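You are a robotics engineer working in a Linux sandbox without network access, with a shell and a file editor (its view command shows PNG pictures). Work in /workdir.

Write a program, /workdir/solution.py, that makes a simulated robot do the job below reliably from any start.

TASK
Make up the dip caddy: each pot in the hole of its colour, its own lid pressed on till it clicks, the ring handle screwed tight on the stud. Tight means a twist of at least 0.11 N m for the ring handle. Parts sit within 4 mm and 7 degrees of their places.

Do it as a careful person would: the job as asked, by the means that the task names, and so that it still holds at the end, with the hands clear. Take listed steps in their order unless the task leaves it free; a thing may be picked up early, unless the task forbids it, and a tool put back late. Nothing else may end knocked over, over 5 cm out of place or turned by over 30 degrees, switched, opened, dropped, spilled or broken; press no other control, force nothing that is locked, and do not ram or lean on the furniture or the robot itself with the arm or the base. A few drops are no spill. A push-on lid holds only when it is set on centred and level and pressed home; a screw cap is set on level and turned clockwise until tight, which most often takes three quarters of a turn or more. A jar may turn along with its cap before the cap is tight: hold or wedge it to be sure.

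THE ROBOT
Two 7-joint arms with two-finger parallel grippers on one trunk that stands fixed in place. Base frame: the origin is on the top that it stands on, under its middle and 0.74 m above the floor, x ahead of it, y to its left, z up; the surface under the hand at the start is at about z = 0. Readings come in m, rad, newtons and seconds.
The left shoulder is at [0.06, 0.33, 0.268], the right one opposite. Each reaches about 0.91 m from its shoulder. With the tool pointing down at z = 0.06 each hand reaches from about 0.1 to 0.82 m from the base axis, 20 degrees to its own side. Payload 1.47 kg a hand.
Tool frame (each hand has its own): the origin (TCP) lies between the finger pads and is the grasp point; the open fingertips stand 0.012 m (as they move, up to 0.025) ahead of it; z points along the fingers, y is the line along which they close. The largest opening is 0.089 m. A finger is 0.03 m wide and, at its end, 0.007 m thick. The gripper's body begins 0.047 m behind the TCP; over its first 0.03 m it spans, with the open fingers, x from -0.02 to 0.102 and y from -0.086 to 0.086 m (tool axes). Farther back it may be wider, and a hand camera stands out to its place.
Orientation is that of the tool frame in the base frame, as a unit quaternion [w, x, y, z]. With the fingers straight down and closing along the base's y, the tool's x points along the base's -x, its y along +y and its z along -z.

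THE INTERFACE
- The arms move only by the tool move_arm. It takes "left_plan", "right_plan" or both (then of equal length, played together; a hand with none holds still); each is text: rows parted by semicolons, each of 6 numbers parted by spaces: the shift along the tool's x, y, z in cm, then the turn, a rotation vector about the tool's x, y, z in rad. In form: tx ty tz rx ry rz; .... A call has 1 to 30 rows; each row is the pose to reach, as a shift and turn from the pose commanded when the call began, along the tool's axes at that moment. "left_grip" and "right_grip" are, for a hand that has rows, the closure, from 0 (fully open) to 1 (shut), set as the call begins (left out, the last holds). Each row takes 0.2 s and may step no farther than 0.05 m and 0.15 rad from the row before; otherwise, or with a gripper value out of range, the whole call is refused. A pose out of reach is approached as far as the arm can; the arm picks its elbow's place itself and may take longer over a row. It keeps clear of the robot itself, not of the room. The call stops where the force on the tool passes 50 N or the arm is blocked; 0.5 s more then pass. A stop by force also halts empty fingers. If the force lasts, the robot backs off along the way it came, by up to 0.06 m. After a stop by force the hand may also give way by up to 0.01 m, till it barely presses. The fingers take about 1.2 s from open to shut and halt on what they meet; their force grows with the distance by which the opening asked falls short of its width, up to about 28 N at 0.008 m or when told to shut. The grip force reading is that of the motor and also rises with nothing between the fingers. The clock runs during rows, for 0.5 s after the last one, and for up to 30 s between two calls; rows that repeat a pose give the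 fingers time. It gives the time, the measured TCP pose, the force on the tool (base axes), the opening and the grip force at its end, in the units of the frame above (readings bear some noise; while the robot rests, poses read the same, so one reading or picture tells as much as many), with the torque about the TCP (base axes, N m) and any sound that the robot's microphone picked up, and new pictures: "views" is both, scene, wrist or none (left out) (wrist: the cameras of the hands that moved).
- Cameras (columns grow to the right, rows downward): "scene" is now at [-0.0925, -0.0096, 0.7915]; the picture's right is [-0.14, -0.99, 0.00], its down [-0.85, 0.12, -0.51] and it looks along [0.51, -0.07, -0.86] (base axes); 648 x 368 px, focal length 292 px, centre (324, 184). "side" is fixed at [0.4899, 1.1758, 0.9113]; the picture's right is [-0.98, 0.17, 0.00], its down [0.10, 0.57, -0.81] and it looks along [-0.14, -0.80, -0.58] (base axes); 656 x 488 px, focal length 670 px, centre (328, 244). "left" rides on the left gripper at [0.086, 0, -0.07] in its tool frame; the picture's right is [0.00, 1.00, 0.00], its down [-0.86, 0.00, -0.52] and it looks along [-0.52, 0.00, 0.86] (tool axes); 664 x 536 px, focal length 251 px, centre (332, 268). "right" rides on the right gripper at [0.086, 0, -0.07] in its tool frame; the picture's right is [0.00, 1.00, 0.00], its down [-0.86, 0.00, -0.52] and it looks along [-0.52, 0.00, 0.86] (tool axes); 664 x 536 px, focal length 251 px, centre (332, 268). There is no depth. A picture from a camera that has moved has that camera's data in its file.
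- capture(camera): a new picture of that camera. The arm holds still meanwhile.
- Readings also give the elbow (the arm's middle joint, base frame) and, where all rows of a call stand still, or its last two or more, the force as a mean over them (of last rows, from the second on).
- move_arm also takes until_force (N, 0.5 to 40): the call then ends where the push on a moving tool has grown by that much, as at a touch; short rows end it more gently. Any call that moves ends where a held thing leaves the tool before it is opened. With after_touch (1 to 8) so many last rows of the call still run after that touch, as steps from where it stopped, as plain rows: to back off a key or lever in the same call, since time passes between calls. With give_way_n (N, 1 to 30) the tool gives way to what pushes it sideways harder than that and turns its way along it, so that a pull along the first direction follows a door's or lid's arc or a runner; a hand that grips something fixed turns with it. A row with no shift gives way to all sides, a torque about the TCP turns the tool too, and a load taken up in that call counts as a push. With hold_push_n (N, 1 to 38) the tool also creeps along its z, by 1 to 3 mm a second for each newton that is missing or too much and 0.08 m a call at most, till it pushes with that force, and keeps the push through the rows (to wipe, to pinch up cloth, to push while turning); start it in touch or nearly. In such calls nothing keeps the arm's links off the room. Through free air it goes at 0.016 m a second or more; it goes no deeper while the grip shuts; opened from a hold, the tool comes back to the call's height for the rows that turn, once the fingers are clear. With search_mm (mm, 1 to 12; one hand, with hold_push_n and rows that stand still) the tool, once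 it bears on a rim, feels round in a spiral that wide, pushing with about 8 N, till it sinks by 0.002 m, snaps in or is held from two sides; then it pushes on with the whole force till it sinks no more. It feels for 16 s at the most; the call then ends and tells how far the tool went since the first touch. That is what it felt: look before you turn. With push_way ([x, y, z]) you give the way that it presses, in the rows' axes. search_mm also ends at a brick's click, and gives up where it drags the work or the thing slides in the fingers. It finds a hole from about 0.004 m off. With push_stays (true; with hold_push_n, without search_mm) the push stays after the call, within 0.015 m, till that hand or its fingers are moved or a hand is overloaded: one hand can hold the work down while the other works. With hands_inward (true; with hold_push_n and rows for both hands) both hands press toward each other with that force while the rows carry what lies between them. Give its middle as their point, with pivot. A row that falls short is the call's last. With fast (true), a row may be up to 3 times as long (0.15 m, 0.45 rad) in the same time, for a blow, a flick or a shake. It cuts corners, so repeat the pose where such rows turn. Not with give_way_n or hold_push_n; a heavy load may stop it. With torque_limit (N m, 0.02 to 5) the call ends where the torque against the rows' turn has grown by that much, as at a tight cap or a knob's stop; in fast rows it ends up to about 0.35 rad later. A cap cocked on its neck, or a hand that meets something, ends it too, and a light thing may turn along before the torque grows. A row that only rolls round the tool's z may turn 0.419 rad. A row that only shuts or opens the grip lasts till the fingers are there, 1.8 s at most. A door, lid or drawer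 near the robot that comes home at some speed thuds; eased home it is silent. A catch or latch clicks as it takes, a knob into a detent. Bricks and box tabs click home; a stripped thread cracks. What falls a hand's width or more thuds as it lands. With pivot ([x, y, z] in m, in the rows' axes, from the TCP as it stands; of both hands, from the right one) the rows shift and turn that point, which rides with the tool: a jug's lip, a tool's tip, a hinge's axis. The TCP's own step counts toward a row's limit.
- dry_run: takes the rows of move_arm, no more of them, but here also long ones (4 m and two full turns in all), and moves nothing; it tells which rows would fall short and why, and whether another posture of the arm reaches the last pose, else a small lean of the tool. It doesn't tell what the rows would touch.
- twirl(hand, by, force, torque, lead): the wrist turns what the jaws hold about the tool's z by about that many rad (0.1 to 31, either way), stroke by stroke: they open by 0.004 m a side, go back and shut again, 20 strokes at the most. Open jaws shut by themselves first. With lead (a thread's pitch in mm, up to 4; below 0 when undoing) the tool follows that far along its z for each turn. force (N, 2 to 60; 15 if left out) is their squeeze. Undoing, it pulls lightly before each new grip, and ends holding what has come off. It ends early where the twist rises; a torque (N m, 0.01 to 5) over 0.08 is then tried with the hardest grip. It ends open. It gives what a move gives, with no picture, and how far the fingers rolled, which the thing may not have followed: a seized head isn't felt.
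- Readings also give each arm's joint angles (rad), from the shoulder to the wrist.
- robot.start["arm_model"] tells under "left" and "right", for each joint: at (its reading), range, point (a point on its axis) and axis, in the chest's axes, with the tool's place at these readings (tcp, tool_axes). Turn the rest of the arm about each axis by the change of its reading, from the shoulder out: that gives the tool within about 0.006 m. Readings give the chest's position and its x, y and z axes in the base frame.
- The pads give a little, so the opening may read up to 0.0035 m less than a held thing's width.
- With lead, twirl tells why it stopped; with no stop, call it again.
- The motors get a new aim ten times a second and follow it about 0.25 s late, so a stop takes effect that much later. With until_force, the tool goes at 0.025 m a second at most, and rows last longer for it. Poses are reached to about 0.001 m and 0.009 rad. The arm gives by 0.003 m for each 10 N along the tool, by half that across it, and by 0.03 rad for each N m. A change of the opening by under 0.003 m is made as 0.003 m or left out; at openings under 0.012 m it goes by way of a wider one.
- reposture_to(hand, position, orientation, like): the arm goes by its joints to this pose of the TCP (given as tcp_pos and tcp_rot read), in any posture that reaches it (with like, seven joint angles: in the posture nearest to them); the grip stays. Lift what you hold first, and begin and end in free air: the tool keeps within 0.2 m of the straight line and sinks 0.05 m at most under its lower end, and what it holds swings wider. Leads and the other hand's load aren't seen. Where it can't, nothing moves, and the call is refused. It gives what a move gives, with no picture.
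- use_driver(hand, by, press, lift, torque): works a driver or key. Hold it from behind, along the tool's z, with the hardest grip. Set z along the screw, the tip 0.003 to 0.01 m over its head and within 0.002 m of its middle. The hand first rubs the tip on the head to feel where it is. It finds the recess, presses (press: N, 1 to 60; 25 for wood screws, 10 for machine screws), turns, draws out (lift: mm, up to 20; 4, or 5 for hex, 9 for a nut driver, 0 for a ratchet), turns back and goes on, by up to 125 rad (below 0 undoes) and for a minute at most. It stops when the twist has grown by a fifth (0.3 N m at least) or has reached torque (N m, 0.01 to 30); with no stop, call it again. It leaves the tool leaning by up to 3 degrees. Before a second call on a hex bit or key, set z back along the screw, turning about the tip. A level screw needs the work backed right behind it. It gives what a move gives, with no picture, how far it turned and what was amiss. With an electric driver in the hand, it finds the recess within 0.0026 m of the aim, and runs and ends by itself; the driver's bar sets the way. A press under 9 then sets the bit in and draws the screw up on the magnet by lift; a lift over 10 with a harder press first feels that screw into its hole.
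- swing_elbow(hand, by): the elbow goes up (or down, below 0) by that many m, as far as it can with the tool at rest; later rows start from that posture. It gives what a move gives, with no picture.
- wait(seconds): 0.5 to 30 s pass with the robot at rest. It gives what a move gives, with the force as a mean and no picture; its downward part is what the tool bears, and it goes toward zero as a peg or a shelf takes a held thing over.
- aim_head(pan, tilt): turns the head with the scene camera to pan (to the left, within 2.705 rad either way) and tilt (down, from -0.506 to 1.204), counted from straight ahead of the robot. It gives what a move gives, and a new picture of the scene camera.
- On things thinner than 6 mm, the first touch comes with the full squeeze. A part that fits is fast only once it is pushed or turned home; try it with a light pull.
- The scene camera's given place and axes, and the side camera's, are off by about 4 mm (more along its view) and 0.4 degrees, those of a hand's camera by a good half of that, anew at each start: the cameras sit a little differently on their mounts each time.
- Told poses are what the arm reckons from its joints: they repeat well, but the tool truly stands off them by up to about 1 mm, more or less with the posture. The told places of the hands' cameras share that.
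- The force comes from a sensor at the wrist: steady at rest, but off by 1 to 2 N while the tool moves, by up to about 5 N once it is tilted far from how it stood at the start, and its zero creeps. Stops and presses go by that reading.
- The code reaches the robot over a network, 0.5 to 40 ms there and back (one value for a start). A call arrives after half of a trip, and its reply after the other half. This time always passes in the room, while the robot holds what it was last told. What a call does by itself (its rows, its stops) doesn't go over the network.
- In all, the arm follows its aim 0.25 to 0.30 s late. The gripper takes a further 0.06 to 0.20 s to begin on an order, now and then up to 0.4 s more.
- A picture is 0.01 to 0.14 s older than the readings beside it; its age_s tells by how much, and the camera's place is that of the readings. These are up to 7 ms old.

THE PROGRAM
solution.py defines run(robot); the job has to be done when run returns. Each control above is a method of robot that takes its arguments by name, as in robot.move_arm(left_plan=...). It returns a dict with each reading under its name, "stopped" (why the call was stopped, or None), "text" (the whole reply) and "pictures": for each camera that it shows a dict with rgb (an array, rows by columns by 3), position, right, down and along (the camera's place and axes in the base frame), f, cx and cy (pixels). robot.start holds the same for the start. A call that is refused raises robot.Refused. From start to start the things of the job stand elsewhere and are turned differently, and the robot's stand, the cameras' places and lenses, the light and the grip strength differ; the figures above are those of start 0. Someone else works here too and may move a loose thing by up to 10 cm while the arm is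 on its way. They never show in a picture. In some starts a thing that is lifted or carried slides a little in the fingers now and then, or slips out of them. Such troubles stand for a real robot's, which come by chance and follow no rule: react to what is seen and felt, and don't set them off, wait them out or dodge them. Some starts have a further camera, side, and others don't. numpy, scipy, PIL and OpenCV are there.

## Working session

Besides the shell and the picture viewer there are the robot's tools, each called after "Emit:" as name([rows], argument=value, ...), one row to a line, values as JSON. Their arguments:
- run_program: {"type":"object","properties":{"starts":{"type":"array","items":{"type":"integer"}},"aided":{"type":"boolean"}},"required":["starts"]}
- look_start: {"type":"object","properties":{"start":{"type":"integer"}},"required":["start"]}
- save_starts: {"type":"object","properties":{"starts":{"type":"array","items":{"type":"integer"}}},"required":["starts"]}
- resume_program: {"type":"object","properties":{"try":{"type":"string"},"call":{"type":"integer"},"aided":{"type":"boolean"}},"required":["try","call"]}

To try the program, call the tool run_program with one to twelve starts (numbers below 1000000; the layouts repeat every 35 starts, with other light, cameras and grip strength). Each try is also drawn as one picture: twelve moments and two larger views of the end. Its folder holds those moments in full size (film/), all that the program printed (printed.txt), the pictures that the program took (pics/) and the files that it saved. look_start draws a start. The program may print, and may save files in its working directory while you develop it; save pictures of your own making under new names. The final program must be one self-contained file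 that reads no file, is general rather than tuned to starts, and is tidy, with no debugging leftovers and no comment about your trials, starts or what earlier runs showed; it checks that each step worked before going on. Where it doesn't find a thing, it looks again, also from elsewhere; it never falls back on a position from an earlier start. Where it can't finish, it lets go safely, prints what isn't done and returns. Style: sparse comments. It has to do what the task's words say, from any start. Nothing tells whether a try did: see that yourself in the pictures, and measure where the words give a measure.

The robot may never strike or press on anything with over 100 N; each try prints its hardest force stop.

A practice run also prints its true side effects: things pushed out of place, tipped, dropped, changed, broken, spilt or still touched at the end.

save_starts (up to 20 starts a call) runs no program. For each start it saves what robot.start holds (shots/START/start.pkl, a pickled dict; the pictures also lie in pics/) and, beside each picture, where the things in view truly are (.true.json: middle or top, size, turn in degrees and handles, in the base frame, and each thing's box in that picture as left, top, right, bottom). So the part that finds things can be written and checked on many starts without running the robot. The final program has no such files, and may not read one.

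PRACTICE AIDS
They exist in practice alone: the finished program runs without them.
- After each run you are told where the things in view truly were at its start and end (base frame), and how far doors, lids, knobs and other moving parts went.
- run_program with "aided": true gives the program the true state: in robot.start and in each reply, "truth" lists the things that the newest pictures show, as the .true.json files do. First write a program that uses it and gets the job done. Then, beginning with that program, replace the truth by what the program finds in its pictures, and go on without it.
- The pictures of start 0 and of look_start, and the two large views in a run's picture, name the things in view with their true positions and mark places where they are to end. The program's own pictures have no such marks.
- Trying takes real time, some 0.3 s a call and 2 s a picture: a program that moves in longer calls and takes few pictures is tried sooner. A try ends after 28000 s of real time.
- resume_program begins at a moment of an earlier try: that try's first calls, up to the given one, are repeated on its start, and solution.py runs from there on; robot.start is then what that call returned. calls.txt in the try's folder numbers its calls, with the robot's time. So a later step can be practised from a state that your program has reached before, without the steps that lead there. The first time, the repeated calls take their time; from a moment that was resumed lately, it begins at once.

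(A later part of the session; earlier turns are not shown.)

```bash
cd /workdir && sed -n '1301,$p' solution.py
```

```text
                pictures.append(self.eyes.look(arm))
        return pictures

    def get_bearings(self):
        """Finds the caddy, sets the cameras right by it, and then finds the parts."""
        for arm in self.arms:
            arm.slide(raised(arm.state, max(0.33 - arm.position[2], 0)))
        pictures = self.survey()
        self.eyes.locate_caddy(pictures)
        self.eyes.locate_leaflet(pictures)
        for arm in self.arms[::-1]:
            pictures = self.view_caddy(arm) + pictures
            self.eyes.calibrate(arm.name, pictures)
        with contextlib.suppress(Trouble):
            self.eyes.calibrate("scene", pictures)
        self.eyes.locate_leaflet(pictures)
        self.eyes.read_collars(pictures)
        self.eyes.take_stock(pictures)

    def watch_caddy(self, arm):
        """A close picture over the caddy. If the caddy seems gone, the arm makes way for the head to seek it."""
        picture, here = self.eyes.look(arm), arm.state
        if self.eyes.check_caddy(picture):
            return picture
        arm.park()
        if self.eyes.follow_caddy(self.eyes.look_down(0.0)) or not arm.go(here):
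            raise Moved("the caddy is not where it was")
        return self.eyes.look(arm)

    def search(self, part, anew=False):
        if part.foot is None or anew:
            pictures = self.survey()
            self.eyes.follow_caddy(pictures[-1])
            self.eyes.take_stock(pictures)
        if part.foot is None:
            raise Trouble(f"{part} is nowhere to be seen")

    # Choosing how to take and put things

    def grasps(self, part, stand_up=False):
        if part.lying:
            ways = np.radians(STANDING_UP[part.kind]) if stand_up else itertools.product((0, np.pi), PITCHES)
            return [self.lying_grasp(arm, part, heading, pitch, stand_up * np.cos(spin) * (np.pi / 2 - part.rise))
                    for spin, pitch in ways for arm in self.arms
                    for heading in arm.headings(part.foot + part.height / 2 * part.axis, 360, part.yaw + spin)]
        if part.kind == "handle":
            return [Grasp(arm, np.r_[part.foot + HANDLE_H * UP, heading, 0], 0.0, "ring")
                    for arm in self.arms for heading in arm.headings(part.foot, 180, part.yaw)]
        point = part.foot + UP * (0.022 if part.kind == "pot" else 0.0015)
        return [Grasp(arm, pinch_state(point, OPENINGS[part.kind][1], heading, pitch), pitch, part.kind)
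                for arm in self.arms for heading in arm.headings(point) for pitch in PITCHES]

    @staticmethod
    def lying_grasp(arm, part, heading, pitch, swing):
        if part.kind == "pot":
            on_pad = np.array([0, 0, tip_ahead(2 * POT_R) - 0.011])
            return Grasp(arm, state_for(part.foot + DIP_H * part.axis, on_pad, heading, pitch), pitch + swing, "pot")
        point = part.foot + 0.049 * part.axis - 0.0075 * UP
        return Grasp(arm, pinch_state(point, OPENINGS["shaft"][1], heading, pitch), pitch + swing, "shaft")

    @staticmethod
    def rated(arm, state, margin, **hand):
        """The cost of a state: awkward for the arm, leaning or close to other things."""
        strain = arm.strain(state) + arm.strain(raised(state, HOVER))
        if np.isinf(strain):
            return np.inf
        room = arm.clearance([state, raised(state, HOVER / 2), raised(state, HOVER)], **hand)
        return strain / 2 + 60 * max(0.012 - room, 0) if room >= margin else np.inf

    def puts(self, arm, part, targets, in_tool, pitch, spin, width):
        """States that set a held part on one of the targets (foot, yaw or None), each with its cost."""
        options = []
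        for rank, (target, yaw) in enumerate(targets):
            step = 20 if yaw is None else 360 if part.lying else 180
            for heading in arm.headings(target, step, (yaw or 0) + spin):
                state = state_for(target, in_tool, heading, pitch)
                cost = self.rated(arm, state, 0.001, width=width, skip=(part, self.scene.pots.get(part.colour)),
                                  load=np.zeros((0, 4)))
                if np.isfinite(cost):
                    options.append((cost + 0.1 * rank, state, target))
        return sorted(options, key=lambda option: option[0])

    def free_spots(self, near, goal, room, skip=()):
        """Bare places on the table, handy for the arm that works best at goal and close to near."""
        worker = min(self.arms, key=lambda arm: arm.strain(np.r_[goal[:2], 0.1, arm.bearing(goal), 0]))
        grid = np.mgrid[0.12:0.6:0.02, -0.5:0.51:0.02].reshape(2, -1).T + (0, self.scene.caddy[1])
        spots = np.c_[grid, np.zeros(len(grid))]
        gap = np.minimum(self.scene.gap(spots - UP, skip), self.scene.furniture_gap(spots) - 0.02)
        reaches = np.array([np.hypot(*(grid - shoulder[:2]).T) for shoulder in (*SHOULDERS.values(), np.zeros(2))])
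        reach = np.hypot(*(grid - worker.shoulder[:2]).T)
        cost = (np.hypot(*(grid - near[:2]).T) + np.hypot(*(grid - goal[:2]).T)
                + 10 * (np.maximum(room - gap, 0) + np.maximum(0.27 - reaches.min(0), 0) + np.maximum(reach - 0.52, 0)))
        chosen = []
        for index in np.argsort(cost):
            if gap[index] > room - 0.025 and 0.22 < reach[index] < 0.64 and len(chosen) < 8 \
                    and all(np.linalg.norm(spots[index] - other) > 0.08 for other in chosen):
                chosen.append(spots[index])
        return chosen

    # Taking and putting

    def pick(self, part, targets, stand_up=False):
        """Takes a part in a way that lets it be put on one of the targets; gives the arm, or None."""
        options, put_costs = [], {}
        for grasp in self.grasps(part, stand_up):
            arm, width = grasp.arm, grasp.opening
            cost = self.rated(arm, grasp.state, 0.003, width=width, skip=(part,))
            cost += 2.5 * max(abs(grasp.state[4]), abs(grasp.put_pitch))
            spin = np.pi * (part.lying and np.cos(grasp.state[3] - part.yaw) < 0)
            key = arm, grasp.state[4], spin
            if np.isfinite(cost) and key not in put_costs:
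                in_tool = (part.foot - grasp.state[:3]) @ frame(grasp.state)
                put_costs[key] = self.puts(arm, part, targets, in_tool, grasp.put_pitch, spin, width)
            if np.isfinite(cost) and put_costs[key]:
                options.append((cost + put_costs[key][0][0] + 0.15 * arm.parked, grasp, put_costs[key]))
        options.sort(key=lambda option: option[0])
        for arm in dict.fromkeys(grasp.arm for _, grasp, _ in options):
            self.use(arm)
            for count in (8, 60):
                for _, grasp, puts in [option for option in options if option[1].arm is arm][:count]:
                    if self.approach(part, grasp, puts):
                        self.grab(part, grasp)
                        return arm
                arm.reset()
        return None

    def approach(self, part, grasp, puts):
        """Goes over a grasp, provided that the part can be carried from there to one of the puts."""
        arm, opening = grasp.arm, grasp.opening
        puts = [put for _, put, _ in puts if tuple(np.round(put, 3)) not in arm.hopeless]
        hover, spheres = raised(grasp.state, HOVER), part.spheres()
        down = between(hover, grasp.state, 0.01)
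        path = arm.plan(hover, then=[down], width=opening) if puts else None
        if path is None:
            return False
        load = np.c_[(spheres[:, :3] - grasp.state[:3]) @ frame(grasp.state), spheres[:, 3]]
        if all(arm.plan(self.over(put), then=[between(self.over(put), put, 0.01)], start=hover,
                        after=[path, down, hover[None]], width=opening, skip=(part,), load=load) is None
               for put in puts[:10:2]):
            return False
        if abs(arm.width - opening) > 0.003:
            arm.grip(opening)
        return arm.go(hover, path=path)

    def grab(self, part, grasp):
        """Looks at the part from above the grasp, goes down, shuts the fingers and lifts it."""
        arm, (_, size, squeeze) = grasp.arm, OPENINGS[grasp.hold]
        before, yaw = part.foot, part.yaw
        if not self.eyes.find(part, self.eyes.look(arm)):
            arm.failures.append(grasp.state)
            raise Moved(f"{part} is not below the hand")
        spin = wrap(part.yaw - yaw)
        if np.linalg.norm(part.foot - before) > 0.01 or abs(spin) > 0.3:
            raise Moved(f"{part} is not where it was")
        state = np.r_[part.foot[:2] + turned(grasp.state[:2] - before[:2], spin),
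                      grasp.state[2] + part.foot[2] - before[2], grasp.state[3] + spin, grasp.state[4]]
        fits = arm.clearance(state, skip=(part,)) > 0.0015 and not (arm.lower(state, 4.0) and arm.misses(state, 0.002))
        if not fits or abs(arm.grip(squeeze) - size) > 0.0025:
            arm.failures.append(state)
            arm.grip(grasp.opening)
            raise Moved(f"the fingers did not {'shut on' if fits else 'get round'} {part}")
        arm.take(part, grasp.put_pitch)
        arm.slide(raised(state, HOVER))

    @staticmethod
    def over(put):
        return raised(put, 0.05)

    def carry(self, arm, targets):
        """Brings the load over one of the targets, and tells which."""
        part = arm.load
        puts = self.puts(arm, part, targets, arm.load_foot, arm.load_pitch, arm.load_spin, arm.width + 0.014)
        puts.sort(key=lambda put: put[0] + 0.1 * abs(arm.to_polar(put[1])[3] - arm.to_polar(arm.state)[3]))
        for _, put, target in puts[:40]:
            if arm.go(self.over(put), then=[between(self.over(put), put, 0.01)]):
                return target
        raise Trouble(f"no way to carry {part} to its place")

    def settle(self, arm, target, through=None):
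        """Sets the load into its seat at target(); where it lands too high, tries again a little to the side."""
        self.carry(arm, [(target(), through and through())])
        self.watch_caddy(arm)
        part, state = arm.load, state_for(target(), arm.load_foot, arm.state[3], arm.load_pitch)
        if part.kind == "handle":
            state = self.pass_lids(arm, state)
        for hop in (*np.zeros((2, 3)), *0.0028 * unit(state[3] + np.radians([0, 180, 60, 240, 120, 300]))):
            touched = arm.lower(shifted(state, hop - 0.006 * UP), 3.0, gently=0.027)
            if not touched:
                break
            if arm.position[2] < state[2] + SEATED[part.kind]:
                return
            arm.slide(raised(arm.state, 0.004))
            if part.kind == "pot":
                self.eyes.look(arm)
                if not arm.load_seen:
                    break
                state = state_for(target(), arm.load_foot, *state[3:])
        arm.slide(self.over(state))
        raise Trouble(f"{part} does not go into its place")

    def pass_lids(self, arm, seat):
        """Brings the knob over the stud from beside it, as it barely fits between the lids, and gives its seat anew.

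        The knob does not show on the dark caddy, so it touches down first to feel how the ring sits in the fingers.
        """
        entries = [shifted(seat, side * 0.04 * unit(seat[3]) + (CADDY_TOP - KNOB_RESTING) * UP) for side in (1, -1)]
        entry = min(entries, key=lambda entry: bool(arm.rehearse(between(arm.state, entry, 0.01))))
        if not arm.lower(raised(entry, -0.008), 3.0, gently=0.024) or arm.position[2] > entry[2] + 0.008:
            arm.slide(self.over(entry))
            raise Moved(f"{arm.load} has slid in the fingers")
        slid = arm.position[2] - entry[2]
        arm.load_foot -= slid * UP @ arm.axes
        over = raised(seat, slid + STUD_TOP - KNOB_RESTING + 0.0045)
        arm.follow(np.vstack([between(arm.state, np.r_[entry[:2], over[2:]], 0.02),
                              between(np.r_[entry[:2], over[2:]], over, 0.0025)]))
        return raised(seat, slid)

    @staticmethod
    def let_go(arm, opening, rise=HOVER):
        part = arm.load
        part.foot = arm.position + arm.axes @ arm.load_foot
        arm.forget_load()
        arm.grip(opening)
        arm.slide(raised(arm.state, rise))

    def set_on_table(self, arm, targets):
        part = arm.load
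        spot = self.carry(arm, targets)
        self.eyes.look(arm)
        heading = arm.state[3]
        state = state_for(spot, arm.load_foot, heading, arm.load_pitch)
        if not arm.lower(raised(state, -0.012), 2.5) or arm.position[2] > state[2] + 0.014:
            raise Trouble(f"{part} did not come down on the table")
        if part.kind == "handle" and not part.lying:
            part.yaw = heading + np.pi / 2
            self.let_go(arm, 0.075, 0.11)
        else:
            part.yaw = heading - arm.load_spin
            self.let_go(arm, max(arm.width + 0.014, 0.03))
        part.foot[2] = spot[2]

    def fetch(self, part, target, through=None):
        """Takes a part for a place on the caddy, by way of the table where no arm can do it at once."""
        if part.failures > 1:
            part.missed_at.append(part.foot)
            self.search(part, anew=True)
        for _ in range(8):
            try:
                self.withdraw()
                self.search(part)
                if part.lying:
                    self.stand_up(part)
                    continue
                # What comes off the caddy may be askew, and is levelled on the table first.
                arm = not self.scene.on_caddy(part.foot) and self.pick(part, [(target(), through and through())])
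                if arm:
                    return arm
                spots = [(spot, None) for spot in self.free_spots(part.foot, target(), 0.075)]
                arm = self.pick(part, spots)
                if arm is None:
                    raise Trouble(f"no hand can take {part}")
                self.set_on_table(arm, spots)
            except (Moved, Blocked) as trouble:
                self.note(trouble)
        raise Trouble(f"{part} could not be taken")

    def stand_up(self, part):
        """Stands a lying part on its foot, after laying it somewhere better if need be."""
        targets = [(spot, None) for spot in self.free_spots(part.foot, self.scene.caddy, 0.08, (part,))]
        arm = self.pick(part, targets, stand_up=True)
        if arm:
            part.lying = False
            return self.set_on_table(arm, targets)
        options, spots = [], self.free_spots(part.foot, self.scene.caddy, 0.09, (part,))
        for spot, yaw in itertools.product(spots, np.radians(range(0, 360, 30))):
            laid = replace(part, foot=spot - part.height / 2 * unit(yaw) + part.foot[2] * UP, yaw=yaw)
            cost = min(self.rated(grasp.arm, grasp.state, 0.012, width=grasp.opening, skip=(part,))
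                       for grasp in self.grasps(laid, stand_up=True))
            if np.isfinite(cost):
                options.append((cost + np.linalg.norm(spot - part.foot), laid.foot, yaw))
        targets = [option[1:] for option in sorted(options, key=lambda option: option[0])[:12]]
        arm = self.pick(part, targets)
        if arm is None:
            raise Trouble(f"no hand can take {part}")
        self.set_on_table(arm, targets)

    # The three kinds of step

    def seat_pot(self, pot):
        def target():
            # The middle pots go a little outward, to leave the knob room between their lids.
            local = self.scene.holes[pot.colour]
            return to_world(self.scene.caddy, local * (1.025 if local[1] == 0 else 1), HOLE_FLOOR)

        self.search(pot)
        if self.scene.in_place(pot):
            pot.done = True
            return
        arm = self.fetch(pot, target)
        self.settle(arm, target)
        self.let_go(arm, 0.06, 0.05)
        pot.foot[2] = HOLE_FLOOR
        pot.done = self.eyes.find(pot, self.watch_caddy(arm)) and self.scene.in_place(pot)
        if not pot.done:
            raise Trouble(f"{pot} does not sit in its hole")

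    def close_pot(self, lid):
        pot = self.scene.pots[lid.colour]

        def target():
            return np.r_[pot.foot[:2], LID_RESTING]

        heard = len(self.link.sounds)
        arm = self.fetch(lid, target)
        self.settle(arm, target)
        self.let_go(arm, 0.068, 0.04)
        lid.foot[2] = LID_RESTING
        self.press(lid, heard)

    def press(self, lid, heard):
        top = lid.foot + LID_H * UP
        options = []
        for arm in self.arms:
            for heading, pitch in itertools.product(arm.headings(top, through=arm.state[3]), PITCHES[:5]):
                state = pinch_state(top, PRESS_OPENING, heading, pitch)
                cost = self.rated(arm, state, 0.003, width=PRESS_OPENING, skip=(lid, self.scene.pots[lid.colour]))
                options.append((cost + 3 * abs(pitch) + 0.5 * arm.parked + 0.3 * min(abs(heading - arm.state[3]), 1),
                                arm, state))
        for cost, arm, state in sorted(options, key=lambda option: option[0])[:40]:
            self.use(arm)
            above = raised(state, 0.035)
            if np.isfinite(cost) and arm.go(above, then=[between(above, raised(state, -0.004), 0.01)]):
                break
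        else:
            raise Trouble(f"no hand can press {lid}")
        if not (self.eyes.find(lid, self.watch_caddy(arm)) and self.scene.in_place(lid)):
            raise Trouble(f"{lid} is not on its pot")
        arm.grip(PRESS_OPENING)
        state = pinch_state(np.r_[lid.foot[:2], LID_RESTING + LID_H], PRESS_OPENING, *state[3:])
        rest = arm.read("force")
        arm.lower(raised(state, -0.006), 4.0)
        if arm.position[2] > state[2] + SEATED["lid"]:
            raise Trouble(f"{lid} lies askew on its pot")
        pushed = np.zeros(3)
        for _ in range(16):
            force = arm.read("force") - rest
            if self.snapped(heard) or force[2] > PRESS_LIMIT - 3:
                break
            step = np.r_[0.00015 * force[:2], -min(0.0025, (PRESS_LIMIT - force[2]) * 0.0004)]
            pushed += step
            if arm.nudge(step):
                pushed[:] = 0
                break
        lid.done = self.snapped(heard)
        lid.foot[2] = LID_HOME if lid.done else LID_RESTING
        arm.nudge(0.001 * UP - pushed)
        arm.slide(raised(state, 0.035))
        if not lid.done:
            raise Trouble(f"{lid} did not click")

    def snapped(self, since):
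        return any("snap" in sound or "click" in sound for sound in self.link.sounds[since:])

    def mount_handle(self, handle):
        def target():
            return np.r_[self.scene.caddy[:2], KNOB_RESTING]

        def lengthwise():
            return self.scene.caddy[2] + np.pi / 2

        if self.scene.in_place(handle):
            arm = self.worker
            if not any(arm.go(raised(grasp.state, HOVER)) for grasp in self.grasps(handle) if grasp.arm is arm):
                raise Trouble(f"no way back to {handle}")
        else:
            arm = self.fetch(handle, target, lengthwise)
            self.eyes.look(arm)
            self.settle(arm, target, lengthwise)
            arm.forget_load()
            handle.foot, handle.yaw, self.screwed = target(), arm.state[3], 0.0
        try:
            self.screw(arm, handle)
        finally:
            arm.grip(RING_FREE)
            arm.slide(raised(arm.state, 0.05))

    def screw(self, arm, handle):
        if not any(self.half_turn(arm, handle, 1) for _ in range(9)):
            self.screwed = min(self.screwed, THREAD_ANGLE)
            raise Trouble(f"{handle} turns without getting tight")
        if self.screwed < THREAD_ANGLE / 2:
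            for _ in range(int(self.screwed / np.pi) + 2):
                self.half_turn(arm, handle, -1)
            self.screwed = 0.0
            raise Trouble(f"{handle} jammed on the thread and was undone")
        for _ in range(40):
            arm.twist(0.012, rest=1)
            handle.yaw = arm.state[3]
            if arm.read("moment")[2] > TIGHT:
                handle.done = True
                return
        raise Trouble(f"{handle} does not get tight")

    def half_turn(self, arm, handle, way):
        """Takes the ring anew, centred over the stud, and turns it clockwise (way 1) or back; tells if it resisted."""
        top = handle.foot + UP * (HANDLE_H - THREAD_PITCH * np.clip(self.screwed, 0, THREAD_ANGLE) / (2 * np.pi))
        end = arm.bearing(top) - way * np.pi / 2
        start = end + way * ((way * (handle.yaw - end) - 0.4) % np.pi + 0.4)
        arm.grip(RING_FREE)
        arm.slide(np.r_[top, arm.state[3], 0])
        arm.twist(arm.state[3] - start, step=0.35)
        arm.slide(np.r_[top, start, 0])
        if abs(arm.grip(0) - OPENINGS["ring"][1]) > 0.0025:
            handle.foot = None if self.screwed < 1 else handle.foot
            raise Moved(f"the fingers did not shut on {handle}")
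        stopped = arm.twist(start - end, hold_push_n=4, torque_limit=0.12 if way > 0 else 2 * TIGHT)
        handle.yaw = arm.state[3]
        self.screwed += start - handle.yaw
        if stopped and "torque" not in stopped:
            raise Blocked(f"the {arm.name} hand could not turn: {stopped}")
        return bool(stopped)

    # The whole job

    def note(self, trouble):
        print(f"{self.link.readings['clock']:.0f} s: {trouble}")

    def withdraw(self, afresh=False):
        """Sets down what a hand still holds and lifts the hands clear."""
        for arm in sorted(self.arms, key=lambda arm: arm.parked):
            if arm.load is not None:
                self.set_on_table(arm, [(spot, None) for spot in self.free_spots(arm.position, self.scene.caddy, 0.06)])
            if arm.position[2] < 0.085:
                with contextlib.suppress(Blocked):
                    arm.slide(raised(arm.state, 0.1 - arm.position[2]))
            if afresh or arm.read("joint angles")[5] < 0:
                arm.reset()

    def attempt(self, step, *parts):
        """Tries a step twice at most, and tells whether it worked."""
        for again in (False, True):
            try:
                self.withdraw(afresh=again)
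                step(*parts)
                return True
            except (Trouble, ValueError, cv2.error) as trouble:
                self.note(trouble)
                for part in parts:
                    part.failures += 1
        return False

    def work_through(self, step, parts):
        for part in parts * 3:
            if not part.done:
                self.attempt(step, part)

    def run(self):
        scene = self.scene
        if self.attempt(self.get_bearings) or self.attempt(self.get_bearings):
            self.work_through(self.seat_pot, list(scene.pots.values()))
            self.work_through(self.close_pot, [scene.lids[pot.colour] for pot in scene.pots.values() if pot.done])
            self.work_through(self.mount_handle, [scene.handle])
        for arm in self.arms:
            self.attempt(arm.park)
        left = [str(part) for part in scene.parts if not part.done]
        print("Not done: " + ", ".join(left) if left else "The caddy is made up.")


def run(robot):
    Job(robot).run()
```

Emit:
run_program(starts=[1024,1025,1026,1027,1028,1029,1030,1031,1032,1033,1034,1035], aided=false)

```text
start 1024: the program ran to its end; ended at 3245 s after 2159 calls; force stops 0; side effects: dip lid almond is still touched; picture: runs/052_start1024/film.png
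truly, at the start (base frame, m): black dip caddy middle [0.334, -0.137, 0.019], turned -107.0 degrees; garlic dip pot middle [0.302, 0.179, 0.02], turned -69.0 degrees; hot dip pot middle [0.226, 0.072, 0.02], turned 26.0 degrees; herb dip pot middle [0.38, 0.066, 0.02], turned -12.0 degrees; almond dip pot middle [0.119, 0.048, 0.02], turned 9.0 degrees; gravy dip pot middle [0.146, -0.126, 0.02], turned -148.0 degrees; mustard dip pot middle [0.493, 0.191, 0.02], turned -179.0 degrees; white dip lid middle [0.502, -0.403, 0.005], turned -100.0 degrees; red dip lid middle [0.392, -0.352, 0.005], turned -21.0 degrees; green dip lid middle [0.258, -0.54, 0.005], turned 167.0 degrees; orange dip lid middle [0.381, -0.545, 0.005], turned -133.0 degrees; brown dip lid middle [0.112, -0.232, 0.005], turned -15.0 degrees; yellow dip lid middle [0.145, -0.557, 0.005], turned 88.0 degrees; ring handle middle [0.129, -0.461, 0.01], turned -83.0 degrees; leaflet middle [0.586, -0.14, 0.133], turned -88.0 degrees
truly, at the end (base frame, m): black dip caddy middle [0.334, -0.137, 0.019], turned -107.0 degrees; garlic dip pot middle [0.401, -0.074, 0.026], turned -89.0 degrees; hot dip pot middle [0.377, -0.152, 0.026], turned 26.0 degrees; herb dip pot middle [0.352, -0.226, 0.026], turned -153.0 degrees; almond dip pot middle [0.315, -0.046, 0.026], turned 41.0 degrees; gravy dip pot middle [0.294, -0.123, 0.026], turned -125.0 degrees; mustard dip pot middle [0.38, 0.063, 0.02], turned 162.0 degrees; white dip lid middle [0.502, -0.403, 0.005], turned -100.0 degrees; red dip lid middle [0.377, -0.152, 0.044], turned -1.0 degrees; green dip lid middle [0.352, -0.226, 0.044], turned -133.0 degrees; orange dip lid middle [0.38, 0.063, 0.038], turned -33.0 degrees; brown dip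 lid middle [0.294, -0.123, 0.044], turned -32.0 degrees; yellow dip lid middle [0.145, -0.557, 0.005], turned 88.0 degrees; ring handle middle [0.129, -0.461, 0.01], turned -83.0 degrees; leaflet middle [0.586, -0.14, 0.133], turned -88.0 degrees
elow the hand
1395 s: the white lid is not below the hand
1447 s: the white lid is not below the hand
1501 s: the white lid is not below the hand
1551 s: the white lid is not below the hand
1551 s: the white lid could not be taken
1594 s: the green lid is not below the hand
1648 s: the green lid is not below the hand
1701 s: the green lid is not below the hand
1770 s: the green lid is not on its pot
1838 s: the green lid is not below the hand
1896 s: the green lid is not below the hand
2044 s: the orange lid is nowhere to be seen
2084 s: the orange lid is nowhere to be seen
2119 s: the brown lid is not on its pot
2322 s: the white lid is not below the hand
2375 s: the white lid is not below the hand
2428 s: the white lid is not below the hand
2482 s: the white lid is not below the hand
2535 s: the white lid is not below the hand
2584 s: the white lid is not below the hand
2640 s: the white lid is not below the hand
2696 s: the white lid is not below the hand
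2696 s: the white lid could not be taken
2757 s: the white lid is not below the hand
2812 s: the white lid is not below the hand
2865 s: the white lid is not below the hand
2915 s: the white lid is not below the hand
2969 s: the white lid is not below the hand
3021 s: the white lid is not below the hand
3072 s: the white lid is not below the hand
solution.py:722: RuntimeWarning: divide by zero encountered in scalar divide
  options.append((sum(weights[seen] for seen in group) / 4 ** misses, odds[best], part, best))
3123 s: the white lid is not below the hand
3123 s: the white lid could not be taken
3199 s: the orange lid did not come down on the table
3202 s: the orange lid did not come down on the table
3205 s: the orange lid did not come down on the table
3208 s: the orange lid did not come down on the table
3211 s: the orange lid did not come down on the table
3214 s: the orange lid did not come down on the table
3217 s: the orange lid did not come down on the table
3220 s: the orange lid did not come down on the table
3223 s: the orange lid did not come down on the table
3226 s: the orange lid did not come down on the table
3229 s: the orange lid did not come down on the table
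3232 s: the orange lid did not come down on the table
3235 s: the orange lid did not come down on the table
3239 s: the orange lid did not come down on the table
3242 s: the orange lid did not come down on the table
3245 s: the orange lid did not come down on the table
Not done: the white lid, the orange lid, the ring handle

start 1025: the program ran to its end; ended at 687 s after 438 calls; force stops 0; side effects: none; picture: runs/052_start1025/film.png
truly, at the start (base frame, m): black dip caddy middle [0.261, -0.01, 0.019], turned -91.0 degrees; garlic dip pot middle [0.311, 0.191, 0.02], turned 164.0 degrees; hot dip pot middle [0.415, 0.027, 0.02], turned 26.0 degrees; herb dip pot middle [0.204, 0.313, 0.02], turned 167.0 degrees; almond dip pot middle [0.552, 0.252, 0.02], turned 27.0 degrees; gravy dip pot middle [0.395, 0.172, 0.02], turned 30.0 degrees; mustard dip pot middle [0.314, 0.384, 0.02], turned -43.0 degrees; white dip lid middle [0.521, -0.329, 0.005], turned 15.0 degrees; red dip lid middle [0.315, -0.463, 0.005], turned 94.0 degrees; green dip lid middle [0.071, -0.186, 0.005], turned 81.0 degrees; orange dip lid middle [0.425, -0.31, 0.005], turned -88.0 degrees; brown dip lid middle [0.189, -0.195, 0.005], turned -90.0 degrees; yellow dip lid middle [0.403, -0.134, 0.005], turned 0.0 degrees; ring handle middle [0.27, -0.306, 0.01], turned 75.0 degrees; leaflet middle [0.58, -0.028, 0.133], turned -89.0 degrees
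truly, at the end (base frame, m): black dip caddy middle [0.261, -0.009, 0.019], turned -91.0 degrees; garlic dip pot middle [0.308, 0.068, 0.026], turned 144.0 degrees; hot dip pot middle [0.305, -0.01, 0.026], turned 27.0 degrees; herb dip pot middle [0.304, -0.09, 0.026], turned 107.0 degrees; almond dip pot middle [0.218, 0.071, 0.026], turned -93.0 degrees; gravy dip pot middle [0.215, -0.01, 0.026], turned 10.0 degrees; mustard dip pot middle [0.215, -0.089, 0.026], turned -122.0 degrees; white dip lid middle [0.308, 0.068, 0.044], turned 115.0 degrees; red dip lid middle [0.305, -0.01, 0.044], turned 177.0 degrees; green dip lid middle [0.304, -0.09, 0.044], turned 41.0 degrees; orange dip lid middle [0.218, 0.071, 0.044], turned -28.0 degrees; brown dip lid middle [0.215, -0.01, 0.044], turned -70.0 degrees; yellow dip lid middle [0.215, -0.089, 0.044], turned -20.0 degrees; ring handle middle [0.261, -0.009, 0.088], turned -91.0 degrees
301 s: the fingers did not shut on the red lid
304 s: the red lid is not where it was
The caddy is made up.

start 1026: the program ran to its end; ended at 636 s after 448 calls; force stops 0; side effects: none; picture: runs/052_start1026/film.png
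truly, at the start (base frame, m): black dip caddy middle [0.29, -0.05, 0.019], turned -90.0 degrees; garlic dip pot middle [0.226, 0.131, 0.02], turned 177.0 degrees; hot dip pot middle [0.108, 0.183, 0.02], turned 23.0 degrees; herb dip pot middle [0.234, 0.25, 0.02], turned -82.0 degrees; almond dip pot middle [0.357, 0.148, 0.02], turned 9.0 degrees; gravy dip pot middle [0.2, 0.339, 0.02], turned -75.0 degrees; mustard dip pot middle [0.439, -0.102, 0.02], turned -146.0 degrees; white dip lid middle [0.324, -0.269, 0.005], turned 89.0 degrees; red dip lid middle [0.489, -0.394, 0.005], turned -71.0 degrees; green dip lid middle [0.125, 0.085, 0.005], turned -179.0 degrees; orange dip lid middle [0.191, -0.395, 0.005], turned -151.0 degrees; brown dip lid middle [0.445, -0.285, 0.005], turned 8.0 degrees; yellow dip lid middle [0.128, -0.191, 0.005], turned 169.0 degrees; ring handle middle [0.372, -0.498, 0.01], turned -87.0 degrees; leaflet middle [0.599, -0.066, 0.133], turned -91.0 degrees
truly, at the end (base frame, m): black dip caddy middle [0.29, -0.051, 0.019], turned -90.0 degrees; garlic dip pot middle [0.333, 0.029, 0.026], turned 177.0 degrees; hot dip pot middle [0.335, -0.051, 0.026], turned 63.0 degrees; herb dip pot middle [0.335, -0.13, 0.026], turned -122.0 degrees; almond dip pot middle [0.247, 0.027, 0.026], turned -12.0 degrees; gravy dip pot middle [0.246, -0.051, 0.026], turned -132.0 degrees; mustard dip pot middle [0.246, -0.131, 0.026], turned -166.0 degrees; white dip lid middle [0.333, 0.029, 0.044], turned 129.0 degrees; red dip lid middle [0.335, -0.051, 0.044], turned -11.0 degrees; green dip lid middle [0.335, -0.13, 0.044], turned 161.0 degrees; orange dip lid middle [0.247, 0.027, 0.044], turned -71.0 degrees; brown dip lid middle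 [0.246, -0.051, 0.044], turned 90.0 degrees; yellow dip lid middle [0.246, -0.131, 0.044], turned 149.0 degrees; ring handle middle [0.29, -0.051, 0.088], turned -90.0 degrees
The caddy is made up.

start 1027: the program ran to its end; ended at 676 s after 416 calls; force stops 0; side effects: none; picture: runs/052_start1027/film.png
truly, at the start (base frame, m): black dip caddy middle [0.29, -0.05, 0.019], turned -90.0 degrees; garlic dip pot middle [0.152, 0.098, 0.02], turned -72.0 degrees; hot dip pot middle [0.374, 0.212, 0.02], turned -37.0 degrees; herb dip pot middle [0.395, 0.312, 0.02], turned 92.0 degrees; almond dip pot middle [0.428, 0.011, 0.02], turned -102.0 degrees; gravy dip pot middle [0.142, 0.184, 0.02], turned 97.0 degrees; mustard dip pot middle [0.346, 0.13, 0.02], turned -99.0 degrees; white dip lid middle [0.277, -0.244, 0.005], turned -44.0 degrees; red dip lid middle [0.374, -0.386, 0.005], turned -125.0 degrees; green dip lid middle [0.176, -0.37, 0.005], turned -32.0 degrees; orange dip lid middle [0.09, -0.059, 0.005], turned -3.0 degrees; brown dip lid middle [0.17, -0.493, 0.005], turned -127.0 degrees; yellow dip lid middle [0.426, -0.287, 0.005], turned -78.0 degrees; ring handle middle [0.549, -0.505, 0.01], turned 170.0 degrees; leaflet middle [0.579, -0.05, 0.133], turned -90.0 degrees
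truly, at the end (base frame, m): black dip caddy middle [0.29, -0.05, 0.019], turned -90.0 degrees; garlic dip pot middle [0.334, 0.029, 0.026], turned -52.0 degrees; hot dip pot middle [0.336, -0.051, 0.026], turned -79.0 degrees; herb dip pot middle [0.335, -0.129, 0.026], turned 32.0 degrees; almond dip pot middle [0.247, 0.029, 0.026], turned -22.0 degrees; gravy dip pot middle [0.246, -0.05, 0.026], turned 97.0 degrees; mustard dip pot middle [0.247, -0.129, 0.026], turned -119.0 degrees; white dip lid middle [0.334, 0.029, 0.044], turned -4.0 degrees; red dip lid middle [0.336, -0.051, 0.044], turned -65.0 degrees; green dip lid middle [0.335, -0.129, 0.044], turned 28.0 degrees; orange dip lid middle [0.247, 0.029, 0.044], turned -4.0 degrees; brown dip lid middle [0.246, -0.05, 0.044], turned -27.0 degrees; yellow dip lid middle [0.247, -0.129, 0.044], turned -18.0 degrees; ring handle middle [0.29, -0.05, 0.088], turned 90.0 degrees
The caddy is made up.

start 1028: the program ran to its end; ended at 629 s after 406 calls; force stops 0; side effects: none; picture: runs/052_start1028/film.png
truly, at the start (base frame, m): black dip caddy middle [0.318, 0.005, 0.019], turned -8.0 degrees; garlic dip pot middle [0.269, 0.317, 0.02], turned -68.0 degrees; hot dip pot middle [0.026, 0.227, 0.02], turned -40.0 degrees; herb dip pot middle [0.437, 0.292, 0.02], turned 166.0 degrees; almond dip pot middle [0.115, -0.107, 0.02], turned -26.0 degrees; gravy dip pot middle [0.157, 0.164, 0.02], turned -91.0 degrees; mustard dip pot middle [0.331, 0.208, 0.02], turned -166.0 degrees; white dip lid middle [0.418, -0.268, 0.005], turned 150.0 degrees; red dip lid middle [0.357, -0.387, 0.005], turned -49.0 degrees; green dip lid middle [0.187, -0.298, 0.005], turned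 87.0 degrees; orange dip lid middle [0.086, -0.202, 0.005], turned -15.0 degrees; brown dip lid middle [0.232, -0.179, 0.005], turned -171.0 degrees; yellow dip lid middle [0.273, -0.331, 0.005], turned -93.0 degrees; ring handle middle [0.436, -0.522, 0.01], turned -113.0 degrees; leaflet middle [0.593, -0.043, 0.133], turned -88.0 degrees
truly, at the end (base frame, m): black dip caddy middle [0.318, 0.005, 0.019], turned -8.0 degrees; garlic dip pot middle [0.246, 0.058, 0.026], turned -128.0 degrees; hot dip pot middle [0.324, 0.049, 0.026], turned 20.0 degrees; herb dip pot middle [0.403, 0.036, 0.026], turned 126.0 degrees; almond dip pot middle [0.233, -0.029, 0.026], turned -6.0 degrees; gravy dip pot middle [0.31, -0.04, 0.026], turned -92.0 degrees; mustard dip pot middle [0.39, -0.051, 0.026], turned 173.0 degrees; white dip lid middle [0.246, 0.058, 0.044], turned -171.0 degrees; red dip lid middle [0.324, 0.049, 0.044], turned 11.0 degrees; green dip lid middle [0.403, 0.036, 0.044], turned 107.0 degrees; orange dip lid middle [0.233, -0.029, 0.044], turned -35.0 degrees; brown dip lid middle [0.31, -0.04, 0.044], turned -171.0 degrees; yellow dip lid middle [0.39, -0.051, 0.044], turned -54.0 degrees; ring handle middle [0.318, 0.005, 0.088], turned 172.0 degrees
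The caddy is made up.

start 1029: the program ran to its end; ended at 641 s after 406 calls; force stops 0; side effects: none; picture: runs/052_start1029/film.png
truly, at the start (base frame, m): black dip caddy middle [0.286, 0.047, 0.019], turned -91.0 degrees; garlic dip pot middle [0.31, 0.295, 0.02], turned 12.0 degrees; hot dip pot middle [0.334, 0.221, 0.02], turned 14.0 degrees; herb dip pot middle [0.21, 0.249, 0.02], turned -133.0 degrees; almond dip pot middle [0.417, 0.41, 0.02], turned -133.0 degrees; gravy dip pot middle [0.236, 0.415, 0.02], turned 158.0 degrees; mustard dip pot middle [0.428, 0.243, 0.02], turned 137.0 degrees; white dip lid middle [0.406, -0.211, 0.005], turned -94.0 degrees; red dip lid middle [0.267, -0.354, 0.005], turned 42.0 degrees; green dip lid middle [0.43, 0.146, 0.005], turned -104.0 degrees; orange dip lid middle [0.465, -0.311, 0.005], turned -103.0 degrees; brown dip lid middle [0.401, -0.134, 0.005], turned 80.0 degrees; yellow dip lid middle [0.316, -0.173, 0.005], turned 79.0 degrees; ring handle middle [0.184, -0.215, 0.01], turned 44.0 degrees; leaflet middle [0.581, 0.035, 0.133], turned -89.0 degrees
truly, at the end (base frame, m): black dip caddy middle [0.286, 0.048, 0.019], turned -91.0 degrees; garlic dip pot middle [0.331, 0.126, 0.026], turned -9.0 degrees; hot dip pot middle [0.331, 0.047, 0.026], turned 35.0 degrees; herb dip pot middle [0.328, -0.033, 0.026], turned -153.0 degrees; almond dip pot middle [0.242, 0.128, 0.026], turned 168.0 degrees; gravy dip pot middle [0.24, 0.049, 0.026], turned 78.0 degrees; mustard dip pot middle [0.241, -0.033, 0.026], turned 57.0 degrees; white dip lid middle [0.331, 0.126, 0.044], turned -99.0 degrees; red dip lid middle [0.331, 0.047, 0.044], turned 81.0 degrees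; green dip lid middle [0.328, -0.033, 0.044], turned 156.0 degrees; orange dip lid middle [0.242, 0.128, 0.044], turned -42.0 degrees; brown dip lid middle [0.24, 0.049, 0.044], turned 63.0 degrees; yellow dip lid middle [0.241, -0.033, 0.044], turned 99.0 degrees; ring handle middle [0.286, 0.048, 0.088], turned 89.0 degrees
The caddy is made up.

start 1030: the program ran to its end; ended at 681 s after 454 calls; force stops 0; side effects: none; picture: runs/052_start1030/film.png
truly, at the start (base frame, m): black dip caddy middle [0.251, -0.099, 0.019], turned -4.0 degrees; garlic dip pot middle [0.184, 0.293, 0.02], turned 2.0 degrees; hot dip pot middle [0.336, 0.076, 0.02], turned -107.0 degrees; herb dip pot middle [0.293, 0.155, 0.02], turned -103.0 degrees; almond dip pot middle [0.201, 0.087, 0.02], turned -125.0 degrees; gravy dip pot middle [0.532, 0.212, 0.02], turned -165.0 degrees; mustard dip pot middle [0.453, 0.057, 0.02], turned -83.0 degrees; white dip lid middle [0.277, -0.526, 0.005], turned -177.0 degrees; red dip lid middle [0.4, -0.538, 0.005], turned -71.0 degrees; green dip lid middle [0.144, -0.247, 0.005], turned -9.0 degrees; orange dip lid middle [0.396, -0.377, 0.005], turned -20.0 degrees; brown dip lid middle [0.374, -0.282, 0.005], turned -64.0 degrees; yellow dip lid middle [0.271, -0.35, 0.005], turned 108.0 degrees; ring handle middle [0.57, -0.429, 0.01], turned -165.0 degrees; leaflet middle [0.598, -0.08, 0.133], turned -90.0 degrees
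truly, at the end (base frame, m): black dip caddy middle [0.251, -0.099, 0.019], turned -4.0 degrees; garlic dip pot middle [0.175, -0.049, 0.026], turned -38.0 degrees; hot dip pot middle [0.256, -0.054, 0.026], turned -126.0 degrees; herb dip pot middle [0.336, -0.06, 0.026], turned -123.0 degrees; almond dip pot middle [0.169, -0.136, 0.026], turned -146.0 degrees; gravy dip pot middle [0.246, -0.145, 0.026], turned 79.0 degrees; mustard dip pot middle [0.329, -0.15, 0.026], turned -83.0 degrees; white dip lid middle [0.175, -0.049, 0.044], turned -57.0 degrees; red dip lid middle [0.256, -0.054, 0.044], turned 9.0 degrees; green dip lid middle [0.336, -0.06, 0.044], turned 51.0 degrees; orange dip lid middle [0.169, -0.136, 0.044], turned 40.0 degrees; brown dip lid middle [0.246, -0.145, 0.044], turned -21.0 degrees; yellow dip lid middle [0.329, -0.15, 0.044], turned 148.0 degrees; ring handle middle [0.251, -0.099, 0.088], turned 176.0 degrees
331 s: the left hand did not get down: it fell short
The caddy is made up.

start 1031: the program ran to its end; ended at 865 s after 761 calls; force stops 0; side effects: none; picture: runs/052_start1031/film.png
truly, at the start (base frame, m): black dip caddy middle [0.238, -0.084, 0.019], turned -19.0 degrees; garlic dip pot middle [0.063, 0.094, 0.02], turned 78.0 degrees; hot dip pot middle [0.364, 0.337, 0.02], turned -72.0 degrees; herb dip pot middle [0.188, 0.262, 0.02], turned -133.0 degrees; almond dip pot middle [0.309, 0.148, 0.02], turned -41.0 degrees; gravy dip pot middle [0.452, 0.284, 0.02], turned -135.0 degrees; mustard dip pot middle [0.008, 0.222, 0.02], turned -67.0 degrees; white dip lid middle [0.223, -0.4, 0.005], turned 3.0 degrees; red dip lid middle [0.337, -0.361, 0.005], turned 87.0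 degrees; green dip lid middle [0.233, -0.285, 0.005], turned -138.0 degrees; orange dip lid middle [0.538, -0.468, 0.005], turned -129.0 degrees; brown dip lid middle [-0.015, -0.236, 0.005], turned -109.0 degrees; yellow dip lid middle [0.373, -0.476, 0.005], turned 141.0 degrees; ring handle middle [0.491, -0.326, 0.01], turned 62.0 degrees; leaflet middle [0.543, -0.037, 0.133], turned -92.0 degrees
truly, at the end (base frame, m): black dip caddy middle [0.238, -0.084, 0.019], turned -19.0 degrees; garlic dip pot middle [0.178, -0.017, 0.026], turned 156.0 degrees; almond dip pot middle [0.146, -0.099, 0.026], turned -82.0 degrees; white dip lid middle [0.178, -0.017, 0.044], turned 104.0 degrees; red dip lid middle [0.254, -0.042, 0.044], turned 107.0 degrees; green dip lid middle [0.329, -0.069, 0.044], turned -138.0 degrees; orange dip lid middle [0.146, -0.099, 0.044], turned -49.0 degrees; brown dip lid middle [0.224, -0.126, 0.044], turned 171.0 degrees; yellow dip lid middle [0.299, -0.153, 0.044], turned -159.0 degrees; ring handle middle [0.238, -0.084, 0.088], turned -19.0 degrees
125 s: the fingers did not shut on the white pot
129 s: the white pot is not where it was
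137 s: the right hand did not get down: it fell short
146 s: the right hand did not get down: it fell short
161 s: the right hand did not get down: it fell short
196 s: the right hand did not get down: it fell short
The caddy is made up.

start 1032: the program ran to its end; ended at 678 s after 430 calls; force stops 0; side effects: none; picture: runs/052_start1032/film.png
truly, at the start (base frame, m): black dip caddy middle [0.328, 0.272, 0.019], turned -84.0 degrees; garlic dip pot middle [0.484, 0.671, 0.02], turned -172.0 degrees; hot dip pot middle [0.113, 0.455, 0.02], turned 119.0 degrees; herb dip pot middle [0.389, 0.547, 0.02], turned -85.0 degrees; almond dip pot middle [0.246, 0.594, 0.02], turned -166.0 degrees; gravy dip pot middle [0.221, 0.507, 0.02], turned -77.0 degrees; mustard dip pot middle [0.34, 0.47, 0.02], turned -99.0 degrees; white dip lid middle [0.35, 0.019, 0.005], turned -7.0 degrees; red dip lid middle [0.245, 0.045, 0.005], turned -110.0 degrees; green dip lid middle [0.337, -0.101, 0.005], turned 157.0 degrees; orange dip lid middle [0.537, -0.114, 0.005], turned 104.0 degrees; brown dip lid middle [0.155, 0.054, 0.005], turned 144.0 degrees; yellow dip lid middle [0.095, -0.046, 0.005], turned -84.0 degrees; ring handle middle [0.483, -0.023, 0.01], turned -89.0 degrees; leaflet middle [0.597, 0.318, 0.133], turned -92.0 degrees
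truly, at the end (base frame, m): black dip caddy middle [0.328, 0.272, 0.019], turned -84.0 degrees; garlic dip pot middle [0.363, 0.354, 0.026], turned 147.0 degrees; hot dip pot middle [0.373, 0.277, 0.026], turned 38.0 degrees; herb dip pot middle [0.379, 0.198, 0.026], turned -146.0 degrees; almond dip pot middle [0.278, 0.346, 0.026], turned 133.0 degrees; gravy dip pot middle [0.284, 0.267, 0.026], turned -137.0 degrees; mustard dip pot middle [0.292, 0.187, 0.026], turned -160.0 degrees; white dip lid middle [0.363, 0.354, 0.044], turned 53.0 degrees; red dip lid middle [0.373, 0.277, 0.044], turned -90.0 degrees; green dip lid middle [0.379, 0.198, 0.044], turned 176.0 degrees; orange dip lid middle [0.278, 0.346, 0.044], turned 139.0 degrees; brown dip lid middle [0.284, 0.267, 0.044], turned -136.0 degrees; yellow dip lid middle [0.292, 0.187, 0.044], turned -80.0 degrees; ring handle middle [0.328, 0.272, 0.088], turned -84.0 degrees
472 s: the ring handle slipped out of the fingers
The caddy is made up.

start 1033: the program ran to its end; ended at 670 s after 426 calls; force stops 0; side effects: none; picture: runs/052_start1033/film.png
truly, at the start (base frame, m): black dip caddy middle [0.284, 0.145, 0.019], turned -92.0 degrees; hot dip pot middle [0.097, 0.09, 0.02], turned -96.0 degrees; herb dip pot middle [0.484, 0.394, 0.02], turned 25.0 degrees; almond dip pot middle [0.244, 0.503, 0.02], turned 41.0 degrees; gravy dip pot middle [0.27, 0.367, 0.02], turned -52.0 degrees; mustard dip pot middle [0.357, 0.457, 0.02], turned -115.0 degrees; white dip lid middle [0.454, -0.298, 0.005], turned 125.0 degrees; red dip lid middle [0.278, -0.08, 0.005], turned 87.0 degrees; green dip lid middle [0.148, -0.061, 0.005], turned 99.0 degrees;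 orange dip lid middle [0.414, -0.17, 0.005], turned 9.0 degrees; brown dip lid middle [0.429, -0.011, 0.005], turned -165.0 degrees; yellow dip lid middle [0.205, -0.23, 0.005], turned 87.0 degrees; ring handle middle [0.362, -0.284, 0.01], turned -4.0 degrees; leaflet middle [0.594, 0.122, 0.133], turned -87.0 degrees
truly, at the end (base frame, m): black dip caddy middle [0.284, 0.145, 0.019], turned -92.0 degrees; garlic dip pot middle [0.331, 0.222, 0.026], turned -86.0 degrees; hot dip pot middle [0.329, 0.143, 0.026], turned -135.0 degrees; herb dip pot middle [0.327, 0.062, 0.026], turned -14.0 degrees; almond dip pot middle [0.243, 0.225, 0.026], turned -40.0 degrees; gravy dip pot middle [0.24, 0.144, 0.026], turned -114.0 degrees; mustard dip pot middle [0.238, 0.065, 0.026], turned 164.0 degrees; white dip lid middle [0.331, 0.222, 0.044], turned -175.0 degrees; red dip lid middle [0.329, 0.143, 0.044], turned 87.0 degrees; green dip lid middle [0.327, 0.062, 0.044], turned 99.0 degrees; orange dip lid middle [0.243, 0.225, 0.044], turned 69.0 degrees; brown dip lid middle [0.24, 0.144, 0.044], turned 173.0 degrees; yellow dip lid middle [0.238, 0.065, 0.044], turned 127.0 degrees; ring handle middle [0.284, 0.145, 0.088], turned 88.0 degrees
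139 s: the fingers did not shut on the red pot
157 s: the red pot is not where it was
The caddy is made up.

start 1034: the program ran to its end; ended at 643 s after 429 calls; force stops 0; side effects: none; picture: runs/052_start1034/film.png
truly, at the start (base frame, m): black dip caddy middle [0.182, -0.166, 0.019], turned -5.0 degrees; garlic dip pot middle [0.315, 0.041, 0.02], turned 30.0 degrees; hot dip pot middle [0.38, -0.126, 0.02], turned 140.0 degrees; herb dip pot middle [0.411, 0.165, 0.02], turned 93.0 degrees; almond dip pot middle [0.1, 0.067, 0.02], turned 61.0 degrees; gravy dip pot middle [0.191, 0.001, 0.02], turned 3.0 degrees; mustard dip pot middle [0.393, 0.073, 0.02], turned 99.0 degrees; white dip lid middle [0.532, -0.532, 0.005], turned -169.0 degrees; red dip lid middle [0.345, -0.496, 0.005], turned 72.0 degrees; green dip lid middle [0.217, -0.368, 0.005], turned 111.0 degrees; orange dip lid middle [0.404, -0.385, 0.005], turned 115.0 degrees; brown dip lid middle [0.405, -0.256, 0.005], turned 137.0 degrees; yellow dip lid middle [0.168, -0.537, 0.005], turned -117.0 degrees; ring handle middle [0.373, -0.591, 0.01], turned 82.0 degrees; leaflet middle [0.602, -0.103, 0.133], turned -91.0 degrees
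truly, at the end (base frame, m): black dip caddy middle [0.181, -0.166, 0.019], turned -5.0 degrees; garlic dip pot middle [0.107, -0.115, 0.026], turned -10.0 degrees; hot dip pot middle [0.185, -0.121, 0.026], turned 120.0 degrees; herb dip pot middle [0.265, -0.129, 0.026], turned 54.0 degrees; almond dip pot middle [0.097, -0.203, 0.026], turned 142.0 degrees; gravy dip pot middle [0.177, -0.211, 0.026], turned 3.0 degrees; mustard dip pot middle [0.256, -0.218, 0.026], turned 80.0 degrees; white dip lid middle [0.107, -0.115, 0.044], turned -69.0 degrees; red dip lid middle [0.185, -0.121, 0.044], turned 151.0 degrees; green dip lid middle [0.265, -0.129, 0.044], turned 151.0 degrees; orange dip lid middle [0.097, -0.203, 0.044], turned -165.0 degrees; brown dip lid middle [0.177, -0.211, 0.044], turned 137.0 degrees; yellow dip lid middle [0.256, -0.218, 0.044], turned -17.0 degrees; ring handle middle [0.181, -0.166, 0.088], turned 174.0 degrees
151 s: the fingers did not shut on the green pot
154 s: the green pot is not where it was
The caddy is made up.

start 1035: the program ran to its end; ended at 608 s after 393 calls; force stops 0; side effects: none; picture: runs/052_start1035/film.png
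truly, at the start (base frame, m): black dip caddy middle [0.29, -0.05, 0.019], turned -90.0 degrees; garlic dip pot middle [0.244, 0.28, 0.02], turned 66.0 degrees; hot dip pot middle [0.501, 0.253, 0.02], turned 51.0 degrees; herb dip pot middle [0.44, 0.03, 0.02], turned 77.0 degrees; almond dip pot middle [0.389, 0.137, 0.02], turned 178.0 degrees; gravy dip pot middle [0.109, 0.189, 0.02], turned -98.0 degrees; mustard dip pot middle [0.186, 0.132, 0.02], turned -30.0 degrees; white dip lid middle [0.164, -0.362, 0.005], turned -129.0 degrees; red dip lid middle [0.51, -0.339, 0.005], turned 80.0 degrees; green dip lid middle [0.284, -0.267, 0.005], turned -17.0 degrees; orange dip lid middle [0.506, -0.448, 0.005], turned 63.0 degrees; brown dip lid middle [0.428, -0.213, 0.005], turned -89.0 degrees; yellow dip lid middle [0.214, -0.471, 0.005], turned -108.0 degrees; ring handle middle [0.402, -0.351, 0.01], turned -13.0 degrees; leaflet middle [0.596, -0.01, 0.133], turned -91.0 degrees
truly, at the end (base frame, m): black dip caddy middle [0.29, -0.051, 0.019], turned -90.0 degrees; garlic dip pot middle [0.334, 0.028, 0.026], turned 26.0 degrees; hot dip pot middle [0.335, -0.051, 0.026], turned -90.0 degrees; herb dip pot middle [0.334, -0.132, 0.026], turned 77.0 degrees; almond dip pot middle [0.246, 0.028, 0.026], turned 158.0 degrees; gravy dip pot middle [0.245, -0.05, 0.026], turned -79.0 degrees; mustard dip pot middle [0.246, -0.13, 0.026], turned -29.0 degrees; white dip lid middle [0.334, 0.028, 0.044], turned -68.0 degrees; red dip lid middle [0.335, -0.051, 0.044], turned 119.0 degrees; green dip lid middle [0.334, -0.132, 0.044], turned 3.0 degrees; orange dip lid middle [0.246, 0.028, 0.044], turned 143.0 degrees; brown dip lid middle [0.245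, -0.05, 0.044], turned -9.0 degrees; yellow dip lid middle [0.246, -0.13, 0.044], turned -7.0 degrees; ring handle middle [0.29, -0.051, 0.088], turned -90.0 degrees
The caddy is made up.
```

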